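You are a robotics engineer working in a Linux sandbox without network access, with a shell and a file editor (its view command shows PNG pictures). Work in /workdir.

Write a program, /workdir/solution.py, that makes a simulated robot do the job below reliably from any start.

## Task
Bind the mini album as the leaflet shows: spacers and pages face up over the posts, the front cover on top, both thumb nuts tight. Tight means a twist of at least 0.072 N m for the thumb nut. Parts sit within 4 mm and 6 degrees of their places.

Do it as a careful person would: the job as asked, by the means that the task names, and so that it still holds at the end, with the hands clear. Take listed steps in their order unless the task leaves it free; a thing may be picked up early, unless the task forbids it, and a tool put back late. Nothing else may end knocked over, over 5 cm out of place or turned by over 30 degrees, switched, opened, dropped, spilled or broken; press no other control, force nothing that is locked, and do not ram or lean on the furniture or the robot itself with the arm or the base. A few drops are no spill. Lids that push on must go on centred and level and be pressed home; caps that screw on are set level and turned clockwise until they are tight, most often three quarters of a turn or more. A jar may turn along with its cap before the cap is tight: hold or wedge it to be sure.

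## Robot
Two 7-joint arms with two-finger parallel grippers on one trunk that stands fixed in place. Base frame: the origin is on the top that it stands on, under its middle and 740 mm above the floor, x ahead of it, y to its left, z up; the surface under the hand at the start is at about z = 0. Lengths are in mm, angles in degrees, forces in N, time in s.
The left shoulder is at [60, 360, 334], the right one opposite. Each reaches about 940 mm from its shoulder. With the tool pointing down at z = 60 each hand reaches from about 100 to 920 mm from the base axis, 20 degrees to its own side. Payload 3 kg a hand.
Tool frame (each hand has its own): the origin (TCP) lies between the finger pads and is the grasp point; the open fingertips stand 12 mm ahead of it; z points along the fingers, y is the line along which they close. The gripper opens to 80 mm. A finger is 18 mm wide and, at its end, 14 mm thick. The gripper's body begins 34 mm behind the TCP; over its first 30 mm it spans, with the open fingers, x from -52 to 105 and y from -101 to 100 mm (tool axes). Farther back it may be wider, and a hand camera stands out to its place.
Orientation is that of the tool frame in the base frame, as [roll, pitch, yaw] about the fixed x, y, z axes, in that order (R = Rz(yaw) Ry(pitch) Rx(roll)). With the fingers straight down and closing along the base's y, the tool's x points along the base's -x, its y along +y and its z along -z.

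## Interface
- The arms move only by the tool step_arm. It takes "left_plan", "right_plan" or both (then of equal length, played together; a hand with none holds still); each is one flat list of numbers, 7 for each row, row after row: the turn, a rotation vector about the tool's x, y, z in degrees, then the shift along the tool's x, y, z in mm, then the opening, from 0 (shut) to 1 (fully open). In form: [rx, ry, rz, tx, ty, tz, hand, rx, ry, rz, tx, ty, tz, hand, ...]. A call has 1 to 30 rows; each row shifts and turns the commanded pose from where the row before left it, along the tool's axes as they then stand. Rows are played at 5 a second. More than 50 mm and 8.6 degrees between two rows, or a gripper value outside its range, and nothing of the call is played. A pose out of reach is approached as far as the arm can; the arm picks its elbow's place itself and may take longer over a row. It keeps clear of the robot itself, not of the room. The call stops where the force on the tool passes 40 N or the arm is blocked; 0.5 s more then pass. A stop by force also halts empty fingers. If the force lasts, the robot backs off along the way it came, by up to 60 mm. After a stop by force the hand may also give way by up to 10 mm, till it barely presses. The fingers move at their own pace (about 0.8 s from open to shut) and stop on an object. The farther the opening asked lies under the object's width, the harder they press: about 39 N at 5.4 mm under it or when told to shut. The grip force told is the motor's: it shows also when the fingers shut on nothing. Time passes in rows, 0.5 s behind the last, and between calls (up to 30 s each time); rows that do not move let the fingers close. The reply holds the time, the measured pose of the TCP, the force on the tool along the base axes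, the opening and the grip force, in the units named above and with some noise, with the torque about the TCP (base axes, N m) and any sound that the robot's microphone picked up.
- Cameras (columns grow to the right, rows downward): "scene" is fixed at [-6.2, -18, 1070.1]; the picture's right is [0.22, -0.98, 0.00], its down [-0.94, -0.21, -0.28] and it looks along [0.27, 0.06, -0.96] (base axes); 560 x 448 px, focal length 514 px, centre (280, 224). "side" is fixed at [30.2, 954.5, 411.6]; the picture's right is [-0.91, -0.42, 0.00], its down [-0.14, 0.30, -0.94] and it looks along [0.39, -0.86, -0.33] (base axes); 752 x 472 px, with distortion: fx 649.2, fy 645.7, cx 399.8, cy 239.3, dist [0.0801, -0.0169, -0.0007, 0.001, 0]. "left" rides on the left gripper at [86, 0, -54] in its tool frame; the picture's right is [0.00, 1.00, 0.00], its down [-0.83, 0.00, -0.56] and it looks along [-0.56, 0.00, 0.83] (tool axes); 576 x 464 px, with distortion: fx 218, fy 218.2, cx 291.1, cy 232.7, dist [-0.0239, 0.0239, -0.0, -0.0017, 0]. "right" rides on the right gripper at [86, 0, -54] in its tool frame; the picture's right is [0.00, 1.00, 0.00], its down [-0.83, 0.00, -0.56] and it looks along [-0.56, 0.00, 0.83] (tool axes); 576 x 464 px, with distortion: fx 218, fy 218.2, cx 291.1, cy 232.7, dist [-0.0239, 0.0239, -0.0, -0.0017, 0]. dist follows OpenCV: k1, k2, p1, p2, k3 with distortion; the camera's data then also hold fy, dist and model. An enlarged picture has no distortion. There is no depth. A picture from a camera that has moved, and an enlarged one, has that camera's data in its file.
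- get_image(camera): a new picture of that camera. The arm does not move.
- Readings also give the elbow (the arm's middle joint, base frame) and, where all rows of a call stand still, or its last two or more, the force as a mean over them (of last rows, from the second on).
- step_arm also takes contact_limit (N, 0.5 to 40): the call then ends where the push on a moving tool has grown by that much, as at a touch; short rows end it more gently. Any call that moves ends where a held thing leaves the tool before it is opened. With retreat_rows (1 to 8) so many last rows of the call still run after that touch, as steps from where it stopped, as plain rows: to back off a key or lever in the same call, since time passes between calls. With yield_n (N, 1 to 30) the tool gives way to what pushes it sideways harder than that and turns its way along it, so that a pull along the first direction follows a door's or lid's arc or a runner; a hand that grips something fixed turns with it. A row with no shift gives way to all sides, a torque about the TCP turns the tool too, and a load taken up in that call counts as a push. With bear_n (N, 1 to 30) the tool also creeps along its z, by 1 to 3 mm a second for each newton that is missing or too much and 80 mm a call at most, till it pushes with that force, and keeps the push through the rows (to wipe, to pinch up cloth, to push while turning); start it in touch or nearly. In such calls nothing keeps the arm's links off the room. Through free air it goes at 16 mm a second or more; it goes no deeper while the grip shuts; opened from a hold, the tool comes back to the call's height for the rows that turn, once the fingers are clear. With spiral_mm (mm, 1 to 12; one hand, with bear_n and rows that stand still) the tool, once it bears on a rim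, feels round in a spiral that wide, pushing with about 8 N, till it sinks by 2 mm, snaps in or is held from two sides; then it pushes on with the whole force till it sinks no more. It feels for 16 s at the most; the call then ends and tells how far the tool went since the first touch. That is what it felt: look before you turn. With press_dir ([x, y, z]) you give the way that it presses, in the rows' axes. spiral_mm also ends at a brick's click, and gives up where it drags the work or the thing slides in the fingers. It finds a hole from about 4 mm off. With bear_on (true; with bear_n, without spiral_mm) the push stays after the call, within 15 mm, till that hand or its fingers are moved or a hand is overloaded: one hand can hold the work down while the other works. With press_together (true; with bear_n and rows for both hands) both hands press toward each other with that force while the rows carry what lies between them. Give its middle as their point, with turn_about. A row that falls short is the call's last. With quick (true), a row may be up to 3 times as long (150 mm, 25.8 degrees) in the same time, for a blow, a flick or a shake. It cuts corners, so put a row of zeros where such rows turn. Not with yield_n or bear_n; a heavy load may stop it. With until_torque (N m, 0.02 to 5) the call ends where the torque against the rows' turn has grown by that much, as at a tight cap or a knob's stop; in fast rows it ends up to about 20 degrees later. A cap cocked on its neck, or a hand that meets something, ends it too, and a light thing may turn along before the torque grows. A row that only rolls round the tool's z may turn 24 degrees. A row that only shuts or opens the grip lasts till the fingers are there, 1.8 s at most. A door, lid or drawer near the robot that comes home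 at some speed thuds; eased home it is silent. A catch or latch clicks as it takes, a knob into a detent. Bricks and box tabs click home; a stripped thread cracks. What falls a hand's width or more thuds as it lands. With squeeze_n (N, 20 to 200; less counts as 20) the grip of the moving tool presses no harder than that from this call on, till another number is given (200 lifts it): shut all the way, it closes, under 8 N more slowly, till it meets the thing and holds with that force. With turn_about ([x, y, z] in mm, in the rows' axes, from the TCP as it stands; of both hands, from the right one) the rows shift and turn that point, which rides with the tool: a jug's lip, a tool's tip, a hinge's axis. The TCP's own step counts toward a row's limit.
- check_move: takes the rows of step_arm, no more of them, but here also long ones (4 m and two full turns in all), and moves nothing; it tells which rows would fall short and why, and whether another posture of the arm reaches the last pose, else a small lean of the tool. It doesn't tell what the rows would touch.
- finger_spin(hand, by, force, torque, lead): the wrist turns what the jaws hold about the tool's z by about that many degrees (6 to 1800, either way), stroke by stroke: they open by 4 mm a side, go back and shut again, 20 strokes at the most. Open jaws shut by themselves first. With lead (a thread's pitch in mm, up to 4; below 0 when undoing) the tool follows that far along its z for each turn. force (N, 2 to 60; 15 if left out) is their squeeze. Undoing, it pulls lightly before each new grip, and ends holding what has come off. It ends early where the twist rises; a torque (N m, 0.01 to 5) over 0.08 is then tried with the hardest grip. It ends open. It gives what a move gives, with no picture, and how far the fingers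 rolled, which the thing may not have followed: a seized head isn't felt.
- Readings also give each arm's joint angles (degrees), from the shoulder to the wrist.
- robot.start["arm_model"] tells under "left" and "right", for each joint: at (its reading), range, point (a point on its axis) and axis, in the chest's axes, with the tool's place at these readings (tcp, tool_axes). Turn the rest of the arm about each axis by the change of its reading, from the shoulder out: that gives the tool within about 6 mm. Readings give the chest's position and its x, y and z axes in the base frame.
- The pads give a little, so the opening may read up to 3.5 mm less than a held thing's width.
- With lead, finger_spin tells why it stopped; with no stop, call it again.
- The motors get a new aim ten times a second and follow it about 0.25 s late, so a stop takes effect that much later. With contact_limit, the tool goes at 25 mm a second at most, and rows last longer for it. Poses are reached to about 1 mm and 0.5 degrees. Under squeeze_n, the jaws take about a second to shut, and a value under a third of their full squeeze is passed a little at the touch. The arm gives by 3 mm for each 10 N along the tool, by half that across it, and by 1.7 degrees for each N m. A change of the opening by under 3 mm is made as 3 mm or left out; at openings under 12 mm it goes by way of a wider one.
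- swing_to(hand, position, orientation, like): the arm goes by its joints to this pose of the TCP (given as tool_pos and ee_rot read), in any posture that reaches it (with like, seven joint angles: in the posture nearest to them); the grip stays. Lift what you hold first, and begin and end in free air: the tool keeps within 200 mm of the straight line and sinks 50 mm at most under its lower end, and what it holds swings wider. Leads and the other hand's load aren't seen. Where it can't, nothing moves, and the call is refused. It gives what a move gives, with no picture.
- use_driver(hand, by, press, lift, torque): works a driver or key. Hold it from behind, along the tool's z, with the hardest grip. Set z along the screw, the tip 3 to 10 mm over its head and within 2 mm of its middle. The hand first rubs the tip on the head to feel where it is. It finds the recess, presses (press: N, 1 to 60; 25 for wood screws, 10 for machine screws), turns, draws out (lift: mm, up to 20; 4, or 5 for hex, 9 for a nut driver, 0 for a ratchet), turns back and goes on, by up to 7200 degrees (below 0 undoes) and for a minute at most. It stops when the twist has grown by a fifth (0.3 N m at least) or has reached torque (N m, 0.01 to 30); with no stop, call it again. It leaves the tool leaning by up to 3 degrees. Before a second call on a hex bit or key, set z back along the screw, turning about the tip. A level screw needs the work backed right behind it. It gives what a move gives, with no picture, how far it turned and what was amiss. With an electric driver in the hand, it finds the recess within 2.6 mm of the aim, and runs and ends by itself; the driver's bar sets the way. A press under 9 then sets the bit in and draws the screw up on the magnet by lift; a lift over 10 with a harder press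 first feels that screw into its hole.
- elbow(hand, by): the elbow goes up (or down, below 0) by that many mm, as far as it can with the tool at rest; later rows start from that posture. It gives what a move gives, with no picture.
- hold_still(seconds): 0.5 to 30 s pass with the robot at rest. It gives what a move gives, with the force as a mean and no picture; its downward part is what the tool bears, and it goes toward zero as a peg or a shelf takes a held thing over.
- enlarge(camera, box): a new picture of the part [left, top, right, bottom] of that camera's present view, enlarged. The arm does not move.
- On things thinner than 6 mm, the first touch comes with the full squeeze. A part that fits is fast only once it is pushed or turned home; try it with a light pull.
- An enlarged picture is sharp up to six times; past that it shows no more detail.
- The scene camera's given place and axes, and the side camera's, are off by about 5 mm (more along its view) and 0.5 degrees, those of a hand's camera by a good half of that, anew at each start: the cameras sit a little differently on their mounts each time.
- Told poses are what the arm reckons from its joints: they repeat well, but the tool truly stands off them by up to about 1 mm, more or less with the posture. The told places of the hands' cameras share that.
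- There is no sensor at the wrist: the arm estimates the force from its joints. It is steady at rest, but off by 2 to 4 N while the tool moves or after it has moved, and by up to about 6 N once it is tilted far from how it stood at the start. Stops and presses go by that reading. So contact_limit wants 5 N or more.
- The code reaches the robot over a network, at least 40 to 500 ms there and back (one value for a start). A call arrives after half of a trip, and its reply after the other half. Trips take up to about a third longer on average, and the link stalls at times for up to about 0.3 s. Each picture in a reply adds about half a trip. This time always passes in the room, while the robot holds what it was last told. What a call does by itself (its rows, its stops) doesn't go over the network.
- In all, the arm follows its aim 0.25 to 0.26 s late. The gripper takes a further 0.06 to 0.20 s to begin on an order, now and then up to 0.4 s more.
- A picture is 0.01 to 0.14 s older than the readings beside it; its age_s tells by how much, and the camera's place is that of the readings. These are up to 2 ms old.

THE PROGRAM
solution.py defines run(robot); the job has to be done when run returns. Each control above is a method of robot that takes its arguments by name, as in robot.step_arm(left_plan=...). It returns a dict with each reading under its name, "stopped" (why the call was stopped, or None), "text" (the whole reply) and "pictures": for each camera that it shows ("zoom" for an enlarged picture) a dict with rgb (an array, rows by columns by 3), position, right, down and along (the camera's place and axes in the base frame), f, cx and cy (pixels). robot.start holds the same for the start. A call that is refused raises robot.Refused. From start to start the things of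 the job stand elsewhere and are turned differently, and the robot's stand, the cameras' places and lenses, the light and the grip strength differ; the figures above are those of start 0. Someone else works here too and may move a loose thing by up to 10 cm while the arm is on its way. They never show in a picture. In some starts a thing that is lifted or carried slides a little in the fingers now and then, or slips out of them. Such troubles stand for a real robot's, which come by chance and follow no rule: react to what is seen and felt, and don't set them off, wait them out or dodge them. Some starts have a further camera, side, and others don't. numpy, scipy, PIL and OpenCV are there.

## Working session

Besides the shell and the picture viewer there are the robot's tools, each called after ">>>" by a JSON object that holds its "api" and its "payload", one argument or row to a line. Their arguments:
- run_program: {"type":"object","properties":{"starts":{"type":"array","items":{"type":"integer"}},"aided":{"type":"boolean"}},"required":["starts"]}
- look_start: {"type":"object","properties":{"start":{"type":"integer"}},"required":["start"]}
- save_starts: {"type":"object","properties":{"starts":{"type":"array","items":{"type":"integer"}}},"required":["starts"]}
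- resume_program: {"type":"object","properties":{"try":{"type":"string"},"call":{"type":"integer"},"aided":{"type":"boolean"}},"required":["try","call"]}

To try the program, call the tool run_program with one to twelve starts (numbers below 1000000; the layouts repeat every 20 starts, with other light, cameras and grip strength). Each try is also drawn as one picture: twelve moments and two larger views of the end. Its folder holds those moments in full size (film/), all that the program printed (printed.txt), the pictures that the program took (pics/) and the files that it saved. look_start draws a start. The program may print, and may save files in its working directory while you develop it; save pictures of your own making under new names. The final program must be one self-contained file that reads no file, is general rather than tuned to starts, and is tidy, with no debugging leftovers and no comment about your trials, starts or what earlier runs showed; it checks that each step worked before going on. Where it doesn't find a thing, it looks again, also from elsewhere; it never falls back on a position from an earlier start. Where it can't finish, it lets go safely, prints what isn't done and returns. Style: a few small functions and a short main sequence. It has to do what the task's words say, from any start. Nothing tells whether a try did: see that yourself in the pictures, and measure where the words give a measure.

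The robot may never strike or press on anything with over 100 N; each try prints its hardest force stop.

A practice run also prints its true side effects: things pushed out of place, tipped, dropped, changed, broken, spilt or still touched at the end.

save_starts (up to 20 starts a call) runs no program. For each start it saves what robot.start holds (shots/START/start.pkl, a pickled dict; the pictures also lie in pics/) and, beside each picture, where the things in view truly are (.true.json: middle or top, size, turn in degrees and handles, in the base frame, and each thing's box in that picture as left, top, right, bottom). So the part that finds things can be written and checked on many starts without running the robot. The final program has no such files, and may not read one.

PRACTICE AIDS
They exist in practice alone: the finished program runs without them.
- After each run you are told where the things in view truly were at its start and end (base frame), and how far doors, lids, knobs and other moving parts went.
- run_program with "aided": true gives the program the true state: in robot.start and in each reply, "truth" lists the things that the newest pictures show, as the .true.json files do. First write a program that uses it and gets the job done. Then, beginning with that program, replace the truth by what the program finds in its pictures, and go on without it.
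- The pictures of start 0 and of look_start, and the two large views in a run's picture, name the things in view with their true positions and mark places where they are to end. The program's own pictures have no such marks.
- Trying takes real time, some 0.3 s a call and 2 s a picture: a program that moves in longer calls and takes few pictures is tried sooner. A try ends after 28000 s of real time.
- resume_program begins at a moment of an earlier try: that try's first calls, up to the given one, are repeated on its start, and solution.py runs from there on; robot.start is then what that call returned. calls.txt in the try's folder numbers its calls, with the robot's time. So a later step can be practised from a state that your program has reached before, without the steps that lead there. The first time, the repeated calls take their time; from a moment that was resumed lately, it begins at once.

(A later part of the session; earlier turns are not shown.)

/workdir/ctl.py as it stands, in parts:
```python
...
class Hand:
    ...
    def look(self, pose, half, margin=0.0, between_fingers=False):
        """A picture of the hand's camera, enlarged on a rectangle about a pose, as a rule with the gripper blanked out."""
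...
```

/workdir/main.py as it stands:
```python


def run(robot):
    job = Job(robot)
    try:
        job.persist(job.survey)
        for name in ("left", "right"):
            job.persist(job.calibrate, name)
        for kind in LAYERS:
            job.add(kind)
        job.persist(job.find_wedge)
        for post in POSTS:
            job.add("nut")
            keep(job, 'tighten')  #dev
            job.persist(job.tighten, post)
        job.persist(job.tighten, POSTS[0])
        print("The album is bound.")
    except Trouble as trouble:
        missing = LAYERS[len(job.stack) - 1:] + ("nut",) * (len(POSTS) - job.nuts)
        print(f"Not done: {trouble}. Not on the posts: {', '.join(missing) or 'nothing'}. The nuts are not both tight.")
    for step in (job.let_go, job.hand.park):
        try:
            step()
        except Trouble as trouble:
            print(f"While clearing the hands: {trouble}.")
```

View /workdir/runs/045_start18/film.png

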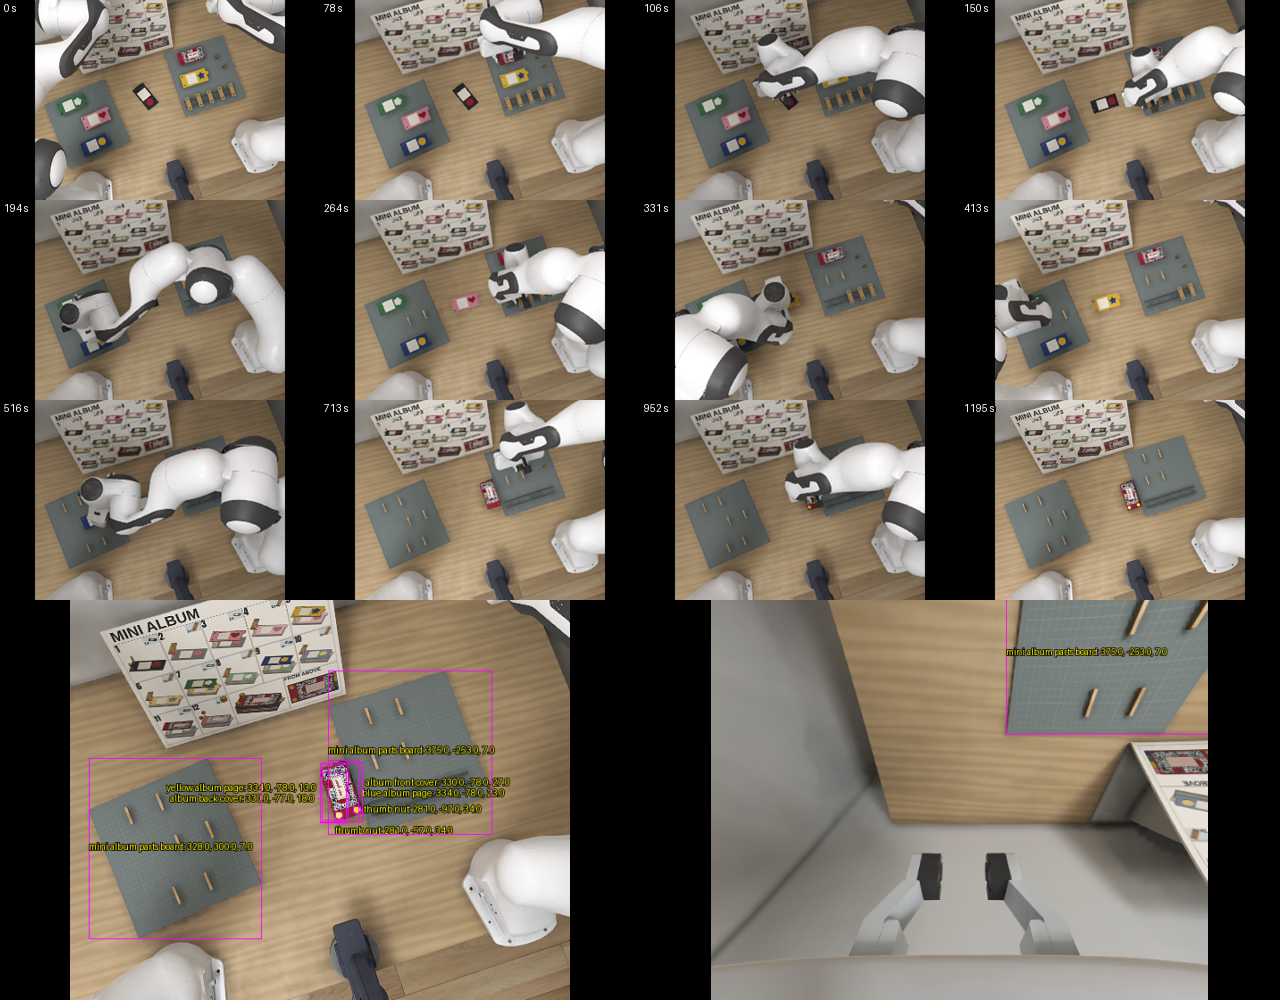

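```bash
cd /workdir && cp solution.py good_045.py && mkdir -p bak045 && cp vis.py ctl.py job.py main.py bak045/ && for s in 18 21 25 28 35 33; do echo == $s; grep -E '!!!!!|gap|finger_spin' runs/045_start$s/log.txt | cut -c1-260; done
```

```text
== 18
  gap 5.04
#340 finger_spin R {'by': 1800, 'force': 15, 'torque': 0.105, 'lead': 0.8} [284.3, -61.2, 42.7] [-0.1, -0.2, 0.3] 24.50 0.10 -0.11 [96, 18, -32, 155, 47, 13, 120] fingers rolled: 1150.0 strokes: 7
  gap 2.16
#349 finger_spin R {'by': 1800, 'force': 15, 'torque': 0.105, 'lead': 0.8} [282.8, -59.8, 43.9] [0.1, -1.2, -0.2] 24.20 0.10 -0.06 [44, 14, 6, 159, -11, 7, -20] fingers rolled: 990.0 strokes: 8 stopped: the twist at the wrist rose to the torque asked for
  gap 0.26
#355 finger_spin R {'by': 1800, 'force': 15, 'torque': 0.105, 'lead': 0.8} [282.4, -57.6, 45.5] [-0.2, -0.7, -0.4] 24.20 0.10 -0.01 [54, 14, 0, 159, 1, 8, 64] fingers rolled: 19.0 strokes: 2 stopped: the twist at the wrist rose to the torque asked for
  gap 5.61
#386 finger_spin R {'by': 1800, 'force': 15, 'torque': 0.105, 'lead': 0.8} [278.9, -99.2, 43.4] [-0.5, -0.1, -0.6] 24.30 0.10 -0.29 [86, 14, -25, 161, 46, 9, 120] fingers rolled: 1150.0 strokes: 7
  gap 3.13
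#394 finger_spin R {'by': 1800, 'force': 15, 'torque': 0.105, 'lead': 0.8} [279.1, -98.4, 42.7] [-0.1, -0.5, -0.1] 24.20 0.00 -0.15 [44, 12, 3, 164, -11, 4, -23] fingers rolled: 1000.0 strokes: 8 stopped: the twist at the wrist rose to the torque asked for
  gap 0.41
#402 finger_spin R {'by': 1800, 'force': 15, 'torque': 0.105, 'lead': 0.8} [280.1, -97.0, 45.4] [-0.3, -0.1, 0.1] 24.20 0.10 -0.14 [50, 11, 0, 164, -1, 5, 65] fingers rolled: 11.0 strokes: 2 stopped: the twist at the wrist rose to the torque asked for
  gap 0.57
#408 finger_spin R {'by': 1800, 'force': 15, 'torque': 0.105, 'lead': 0.8} [280.1, -56.3, 45.0] [-0.3, -0.2, 0.8] 24.20 0.10 -0.10 [57, 14, -2, 159, 5, 8, 67] fingers rolled: 12.0 strokes: 2 stopped: the twist at the wrist rose to the torque asked for
== 21
  gap 4.13
#335 finger_spin R {'by': 1800, 'force': 15, 'torque': 0.105, 'lead': 0.8} [284.3, 2.7, 43.7] [0.5, -0.1, 1.6] 24.30 0.00 -0.10 [96, 22, -30, 147, 41, 18, 118] fingers rolled: 1140.0 strokes: 7
  gap 2.47
#342 finger_spin R {'by': 1800, 'force': 15, 'torque': 0.105, 'lead': 0.8} [285.5, 1.6, 43.8] [0.8, -2.5, -0.6] 23.40 0.00 -0.08 [57, 18, 1, 149, -3, 13, -6] fingers rolled: 1022.0 strokes: 8 stopped: the twist at the wrist rose to the torque asked for
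  gap 0.61
#348 finger_spin R {'by': 1800, 'force': 15, 'torque': 0.105, 'lead': 0.8} [281.4, 3.1, 46.8] [0.0, -1.5, 0.8] 24.00 0.00 0.05 [70, 18, -8, 150, 12, 13, 67] fingers rolled: 23.0 strokes: 2 stopped: the twist at the wrist rose to the torque asked for
  gap 5.46
#378 finger_spin R {'by': 1800, 'force': 15, 'torque': 0.105, 'lead': 0.8} [281.1, -38.1, 44.2] [1.2, -0.4, 0.4] 24.60 0.10 0.01 [86, 17, -22, 154, 37, 11, 120] fingers rolled: 1140.0 strokes: 7
  gap 3.21
#385 finger_spin R {'by': 1800, 'force': 15, 'torque': 0.105, 'lead': 0.8} [281.0, -42.2, 44.0] [0.6, -1.1, 1.1] 24.30 0.10 0.07 [53, 15, 1, 156, -5, 10, 8] fingers rolled: 1015.0 strokes: 8 stopped: the twist at the wrist rose to the torque asked for
  gap 0.65
#391 finger_spin R {'by': 1800, 'force': 15, 'torque': 0.105, 'lead': 0.8} [278.0, -39.3, 46.8] [2.5, -1.1, 0.6] 23.10 0.00 0.03 [50, 14, 4, 156, -7, 10, 24] fingers rolled: 35.0 strokes: 2 stopped: the twist at the wrist rose to the torque asked for
  gap 0.45
#397 finger_spin R {'by': 1800, 'force': 15, 'torque': 0.105, 'lead': 0.8} [277.5, 0.2, 46.3] [1.3, -3.4, 1.3] 24.30 0.00 0.09 [62, 17, -3, 151, 4, 12, 78] fingers rolled: 30.0 strokes: 2 stopped: the twist at the wrist rose to the torque asked for
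== 25
  gap 3.60
#347 finger_spin R {'by': 1800, 'force': 15, 'torque': 0.105, 'lead': 0.8} [286.5, 5.4, 45.6] [0.0, -0.2, -0.3] 24.50 0.00 -0.04 [95, 22, -29, 147, 40, 17, 119] fingers rolled: 1140.0 strokes: 7
  gap 1.25
#355 finger_spin R {'by': 1800, 'force': 15, 'torque': 0.105, 'lead': 0.8} [286.1, 1.1, 45.0] [0.0, 0.3, 0.0] 24.20 0.20 -0.05 [56, 18, 2, 150, -1, 13, -2] fingers rolled: 1022.0 strokes: 8 stopped: the twist at the wrist rose to the torque asked for
  gap 0.67
#361 finger_spin R {'by': 1800, 'force': 15, 'torque': 0.105, 'lead': 0.8} [286.1, 3.5, 46.6] [0.6, 0.4, -0.9] 24.00 0.00 -0.10 [65, 18, -5, 149, 8, 13, 56] fingers rolled: 12.0 strokes: 2 stopped: the twist at the wrist rose to the torque asked for
  gap 5.90
#390 finger_spin R {'by': 1800, 'force': 15, 'torque': 0.105, 'lead': 0.8} [284.0, -36.7, 43.5] [-0.4, 0.3, -0.1] 24.20 0.10 0.01 [88, 18, -25, 153, 37, 13, 120] fingers rolled: 1140.0 strokes: 7
  gap 3.19
#397 finger_spin R {'by': 1800, 'force': 15, 'torque': 0.105, 'lead': 0.8} [283.6, -38.4, 43.7] [-0.2, 0.2, -0.1] 24.20 0.10 -0.16 [49, 15, 4, 156, -8, 9, -4] fingers rolled: 1021.0 strokes: 8 stopped: the twist at the wrist rose to the torque asked for
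  gap 0.43
#403 finger_spin R {'by': 1800, 'force': 15, 'torque': 0.105, 'lead': 0.8} [284.3, -37.4, 45.8] [-0.3, 0.1, -0.3] 23.10 0.00 -0.06 [55, 15, 0, 156, 2, 9, 51] fingers rolled: 12.0 strokes: 2 stopped: the twist at the wrist rose to the torque asked for
  gap 0.72
#409 finger_spin R {'by': 1800, 'force': 15, 'torque': 0.105, 'lead': 0.8} [284.1, 3.3, 46.5] [-0.8, 0.0, 0.0] 24.00 0.10 -0.20 [61, 18, -2, 150, 3, 13, 62] fingers rolled: 18.0 strokes: 2 stopped: the twist at the wrist rose to the torque asked for
== 28
!!!!! the fingers missed the blue part
  gap 4.90
#367 finger_spin R {'by': 1800, 'force': 15, 'torque': 0.105, 'lead': 0.8} [290.2, 2.2, 45.3] [1.2, -2.8, -0.4] 24.40 0.00 0.04 [83, 20, -20, 148, 30, 14, 120] fingers rolled: 1130.0 strokes: 7
  gap 2.47
#375 finger_spin R {'by': 1800, 'force': 15, 'torque': 0.105, 'lead': 0.8} [291.2, 1.8, 43.9] [0.2, -2.3, -1.0] 23.20 0.00 -0.03 [51, 18, 5, 149, -6, 13, 10] fingers rolled: 1038.0 strokes: 8 stopped: the twist at the wrist rose to the torque asked for
  gap 0.05
#381 finger_spin R {'by': 1800, 'force': 15, 'torque': 0.105, 'lead': 0.8} [295.1, 0.2, 45.4] [0.7, -2.1, -0.5] 24.20 0.00 0.03 [60, 18, -2, 149, 3, 13, 63] fingers rolled: 12.0 strokes: 2 stopped: the twist at the wrist rose to the torque asked for
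  gap 5.05
#408 finger_spin R {'by': 1800, 'force': 15, 'torque': 0.105, 'lead': 0.8} [292.0, -40.3, 43.8] [1.3, -1.2, -0.9] 24.40 0.00 0.00 [87, 18, -24, 153, 39, 12, 120] fingers rolled: 1140.0 strokes: 7
  gap 2.54
#415 finger_spin R {'by': 1800, 'force': 15, 'torque': 0.105, 'lead': 0.8} [292.6, -40.5, 44.9] [1.0, -0.3, -1.4] 24.20 0.10 0.03 [57, 15, -2, 155, 5, 10, 28] fingers rolled: 1044.0 strokes: 8 stopped: the twist at the wrist rose to the torque asked for
  gap 0.69
#421 finger_spin R {'by': 1800, 'force': 15, 'torque': 0.105, 'lead': 0.8} [294.3, -39.5, 45.2] [1.5, -2.1, 0.3] 24.20 0.00 0.13 [63, 16, -7, 155, 10, 10, 58] fingers rolled: 18.0 strokes: 2 stopped: the twist at the wrist rose to the torque asked for
  gap 0.47
#427 finger_spin R {'by': 1800, 'force': 15, 'torque': 0.105, 'lead': 0.8} [296.2, 1.4, 45.5] [1.0, -0.3, -0.3] 24.20 0.10 0.04 [66, 18, -8, 149, 11, 13, 60] fingers rolled: 18.0 strokes: 2 stopped: the twist at the wrist rose to the torque asked for
== 35
  gap 4.85
#335 finger_spin R {'by': 1800, 'force': 15, 'torque': 0.105, 'lead': 0.8} [293.9, 24.1, 45.0] [-0.4, -1.7, 1.9] 24.30 0.10 0.17 [88, 23, -24, 144, 33, 17, 120] fingers rolled: 1130.0 strokes: 7
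  gap 2.25
#343 finger_spin R {'by': 1800, 'force': 15, 'torque': 0.105, 'lead': 0.8} [292.3, 21.4, 44.5] [-0.9, -1.5, 0.8] 24.30 0.00 0.11 [62, 20, -2, 146, 4, 16, 28] fingers rolled: 1031.0 strokes: 8 stopped: the twist at the wrist rose to the torque asked for
  gap 0.09
#349 finger_spin R {'by': 1800, 'force': 15, 'torque': 0.105, 'lead': 0.8} [293.1, 22.5, 46.8] [-2.1, 0.3, -0.1] 23.20 0.00 0.13 [67, 20, -6, 146, 8, 15, 57] fingers rolled: 11.0 strokes: 2 stopped: the twist at the wrist rose to the torque asked for
  gap 5.30
#376 finger_spin R {'by': 1800, 'force': 15, 'torque': 0.105, 'lead': 0.8} [290.7, -20.2, 43.8] [-1.2, -0.4, -1.8] 24.30 0.00 0.15 [94, 21, -29, 150, 43, 15, 118] fingers rolled: 1140.0 strokes: 7
  gap 2.80
#383 finger_spin R {'by': 1800, 'force': 15, 'torque': 0.105, 'lead': 0.8} [291.5, -21.8, 43.8] [-0.8, -0.8, 1.9] 24.00 0.00 0.04 [54, 17, 1, 153, -2, 11, 16] fingers rolled: 1038.0 strokes: 8 stopped: the twist at the wrist rose to the torque asked for
  gap 0.97
#389 finger_spin R {'by': 1800, 'force': 15, 'torque': 0.105, 'lead': 0.8} [292.3, -21.8, 46.9] [0.7, 0.3, 0.6] 23.20 0.00 -0.02 [79, 18, -18, 152, 26, 12, 118] fingers rolled: 89.0 strokes: 3 stopped: the twist at the wrist rose to the torque asked for
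  gap 1.18
#395 finger_spin R {'by': 1800, 'force': 15, 'torque': 0.105, 'lead': 0.8} [290.6, -21.0, 45.0] [0.4, 0.9, -0.5] 24.30 0.10 0.09 [80, 18, -18, 152, 27, 12, 30] fingers rolled: 60.0 strokes: 2 stopped: the twist at the wrist rose to the torque asked for
  gap 1.20
#401 finger_spin R {'by': 1800, 'force': 15, 'torque': 0.105, 'lead': 0.8} [292.9, -20.7, 46.9] [-1.3, -0.8, -0.2] 23.20 0.20 0.14 [71, 17, -12, 152, 17, 12, 9] fingers rolled: 32.0 strokes: 2 stopped: the twist at the wrist rose to the torque asked for
  gap 0.54
#407 finger_spin R {'by': 1800, 'force': 15, 'torque': 0.105, 'lead': 0.8} [296.3, 18.3, 46.9] [0.2, 0.0, -0.7] 23.20 0.10 0.29 [78, 20, -16, 146, 22, 16, 49] fingers rolled: 12.0 strokes: 2 stopped: the twist at the wrist rose to the torque asked for
== 33
  gap 4.83
#334 finger_spin R {'by': 1800, 'force': 15, 'torque': 0.105, 'lead': 0.8} [282.0, 34.6, 44.6] [-0.7, -2.2, -0.4] 24.40 0.10 -0.08 [83, 22, -18, 144, 25, 17, 120] fingers rolled: 1130.0 strokes: 7
  gap 2.60
#341 finger_spin R {'by': 1800, 'force': 15, 'torque': 0.105, 'lead': 0.8} [281.1, 37.1, 43.9] [-0.5, -1.4, -1.0] 24.00 0.20 -0.13 [56, 21, 4, 144, -7, 16, 14] fingers rolled: 1037.0 strokes: 8 stopped: the twist at the wrist rose to the torque asked for
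  gap 0.51
#347 finger_spin R {'by': 1800, 'force': 15, 'torque': 0.105, 'lead': 0.8} [282.3, 40.1, 46.8] [0.4, -2.9, -2.0] 24.10 0.20 0.04 [66, 20, -4, 144, 5, 16, 69] fingers rolled: 12.0 strokes: 2 stopped: the twist at the wrist rose to the torque asked for
  gap 5.38
#377 finger_spin R {'by': 1800, 'force': 15, 'torque': 0.105, 'lead': 0.8} [283.0, -1.0, 44.2] [-1.0, -1.9, -1.1] 24.20 0.10 -0.03 [95, 22, -29, 148, 40, 16, 119] fingers rolled: 1140.0 strokes: 7
  gap 2.86
#385 finger_spin R {'by': 1800, 'force': 15, 'torque': 0.105, 'lead': 0.8} [282.4, -2.8, 43.8] [-1.0, -2.8, -1.7] 24.00 0.00 -0.09 [53, 18, 4, 150, -4, 12, 10] fingers rolled: 1037.0 strokes: 8 stopped: the twist at the wrist rose to the torque asked for
  gap 1.63
#391 finger_spin R {'by': 1800, 'force': 15, 'torque': 0.105, 'lead': 0.8} [283.4, -1.7, 46.0] [-1.5, -1.7, -1.9] 24.10 0.00 -0.07 [62, 17, -3, 150, 5, 12, 64] fingers rolled: 63.0 strokes: 2 stopped: the twist at the wrist rose to the torque asked for
  gap 1.62
#397 finger_spin R {'by': 1800, 'force': 15, 'torque': 0.105, 'lead': 0.8} [283.5, -1.3, 46.6] [-1.1, -1.3, -2.3] 24.00 0.00 0.01 [65, 17, -6, 150, 7, 12, 66] fingers rolled: 12.0 strokes: 2 stopped: the twist at the wrist rose to the torque asked for
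  gap 1.32
#403 finger_spin R {'by': 1800, 'force': 15, 'torque': 0.105, 'lead': 0.8} [282.9, 38.9, 46.1] [-0.5, -1.0, 0.5] 24.10 0.10 -0.01 [68, 20, -6, 144, 8, 16, 65] fingers rolled: 12.0 strokes: 2 stopped: the twist at the wrist rose to the torque asked for
```

```bash
cd /workdir && cat > head.py <<'EOF'
"""Binds the mini album.

The hand cameras find the parts by their colours and measure them by their edges. The album is slid to the free spot
between the boards, each layer is lowered over its posts, and the nuts are screwed down while the album is wedged
against a board's side. Every step is checked; one that went wrong is repeated after a new look.

Lengths are in mm and angles in degrees. Poses are 4 x 4 matrices, in the base frame unless said otherwise.
"""
EOF
cat ed.py; awk 'length>120 && !/#dev$/ {print FILENAME":"FNR": "length}' vis.py ctl.py job.py main.py | wc -l; awk 'length>120 && !/#dev$/ {print FILENAME":"FNR": "$0}' vis.py ctl.py job.py main.py; python3 -m pyflakes solution.py 2>&1 | head
```

```text
import re
class Ed:
    def __init__(s,f): s.f=f; s.s=open(f).read()
    def rep(s,a,b):
        assert s.s.count(a)==1,(s.s.count(a),a)
        s.s=s.s.replace(a,b); s.save()
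    def method(s,name,new):
        i=s.s.index('    def %s('%name)
        m=re.search(r'\n\n(    (def |# ---|@)|\n)',s.s[i:])
        j=i+m.start()+1 if m else len(s.s)
        s.s=s.s[:i]+new.lstrip('\n')+s.s[j:]; s.save()
    def func(s,name,new):
        i=s.s.index('\ndef %s('%name)+1
        m=re.search(r'\n\n\n',s.s[i:])
        j=i+m.start()+1 if m else len(s.s)
        s.s=s.s[:i]+new.lstrip('\n')+s.s[j:]; s.save()
    def save(s): open(s.f,'w').write(s.s)
29
vis.py:86:             (body, box(-38, 56, 23.5, 27.5)), (body, box(-38, 56, -27.5, -23.5)), (ornament, ring(ORNAMENT_X, 0, -1, 8)),
vis.py:127:         return np.array(round_edge(0, 0, NUT_R, PRINT, -0.35, 60) + round_edge(0, 0, NUT_R + 0.2, FOOT, -NUT_HEIGHT, 30))
vis.py:168:         cover = cv2.fillConvexPoly(np.zeros(self.rgb.shape[:2], np.uint8), cv2.convexHull(self.project(corners).astype(np.int32)), 1)
vis.py:308:     sides = [np.log(view.sample(apply(spine, edges[:, :3] + shifts[:, None] + d * edges[:, 3:6])).clip(1)) for d in (-0.25, 0.25)]
vis.py:332:         best = max(best, (step.max(), around @ level(0, 0, 0, turn) @ level(0, y[step.argmax(), 0], 0, 0)), key=lambda b: b[0])
vis.py:347:         return colour > likely if kind != "nut" else colour > (0.45 if agree > 0.85 else likely) and grain(view, pose)[0] < ROUGH
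vis.py:350:         score, guess = (1, around) if lift is None else spot(view, kind, raised(around, lift), radius, turns, span=span)[0]
ctl.py:30:     return [[(x, y, -34) for x in (19, -300) for y in (-200, 200)], pad, knuckle, pad * [1, -1, 1], knuckle * [1, -1, 1]]
ctl.py:96:         count = int(max(1, np.ceil(np.linalg.norm(shift) / step), np.ceil((abs(turn) + np.linalg.norm(lean)) / degrees)))
ctl.py:97:         return [frame(start[:3, 3] + s * shift, (level(0, 0, 0, s * turn) @ start @ nudge([0, 0, 0, *(s * lean)]))[:3, :3])
ctl.py:142:             self.must(self.follow(self.line(self.aim, raised(end, 12), 20) + [raised(end, h) for h in (12, 10, 8, 6, 4, 2, 0, 0)]))
ctl.py:150:         """Bears down, feels round in a small spiral till what it holds sinks, and eases off; returns the lowest pose."""
ctl.py:179:         """Goes up, across and down; an elbow that has sunk sideways is put right half way, to stay clear of the trunk."""
ctl.py:212:         """A picture of the hand's camera, enlarged on a rectangle about a pose, as a rule with the gripper blanked out."""
job.py:58:         return [Grip("right", 0, y, h, pitch, 18, 18, depth) for h in facing_base((90, -90)) for pitch in pitches for y in (0, 12, -12)]
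job.py:62:     by_disc = [Grip("left", ORNAMENT_X, side * (33 - pitch) / 6, side * 90, pitch, 2 * ORNAMENT_R, 8, 3) for pitch in (35, 42)]
job.py:149:                 seen = spot(view, kind, raised(middle, rest_height(kind)), 300, cell=1.5, count=dict(spacer=5, nut=2).get(kind, 1))
job.py:152:         self.places = {kind: sorted((T for score, T in seen if score > (0.6 if kind in SMALL else 0.75)), key=lambda T: -T[1, 3])
job.py:158:         self.bench = self.middle = level(335, (self.places["pink"][0][1, 3] + self.places["yellow"][0][1, 3]) / 2 + 10, 0, -90)
job.py:162:         known = self.places.get(kind, []) + [self.album @ level(SPINE, y, 0, 0) for y in POSTS if kind == "nut" and self.album is not None]
job.py:166:             for score, guess in spot(self.hover(place, 150).look(place, (160, 160)), kind, place, 140, count=6, span=span):
job.py:168:                 if score > (0.65 if kind == "nut" else 0.55) and not by_leaflet(guess) and all(apart(guess, other) > 3 for other in known):
job.py:185:         return self.stack[count - 1], sum(THICKNESS[k] for k in self.stack[:count]), -39 if count < len(self.stack) else -99
job.py:196:         page = locate(view, kind, raised(self.album, top), 20, span=(open_from, 99 if kind == "front" else 20), leans=(), rise=1)
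job.py:206:         posts, agree = find_posts(view, spine, POSTS[self.nuts:], self.height + 3, rise) if self.nuts < 2 else (spine, 0)
job.py:235:             part = locate(view, kind, hand.pose @ nudge([0, 0, 0, 0, droop, 0]) @ hand.held, 10, 12, span=(-99, 20), **doubts_for(kind))
job.py:288:         things += [("nut" if y in POSTS[:self.nuts] else "post", self.album @ level(SPINE, y, POST_TOP + 4, 0)) for y in POSTS]
job.py:292:         return over @ tool([0, 0, TIP * np.cos(pitch) + 9 * np.sin(pitch) - min(grip.depth, room)], 0, grip.pitch), room < grip.depth
job.py:344:         grips = [tool([*nut[:2, 3], TIP - 2], h) for h in sorted((lines, lines + 180), key=lambda h: abs(wrap(h - 135)))]
python3.13: No module named pyflakes
```

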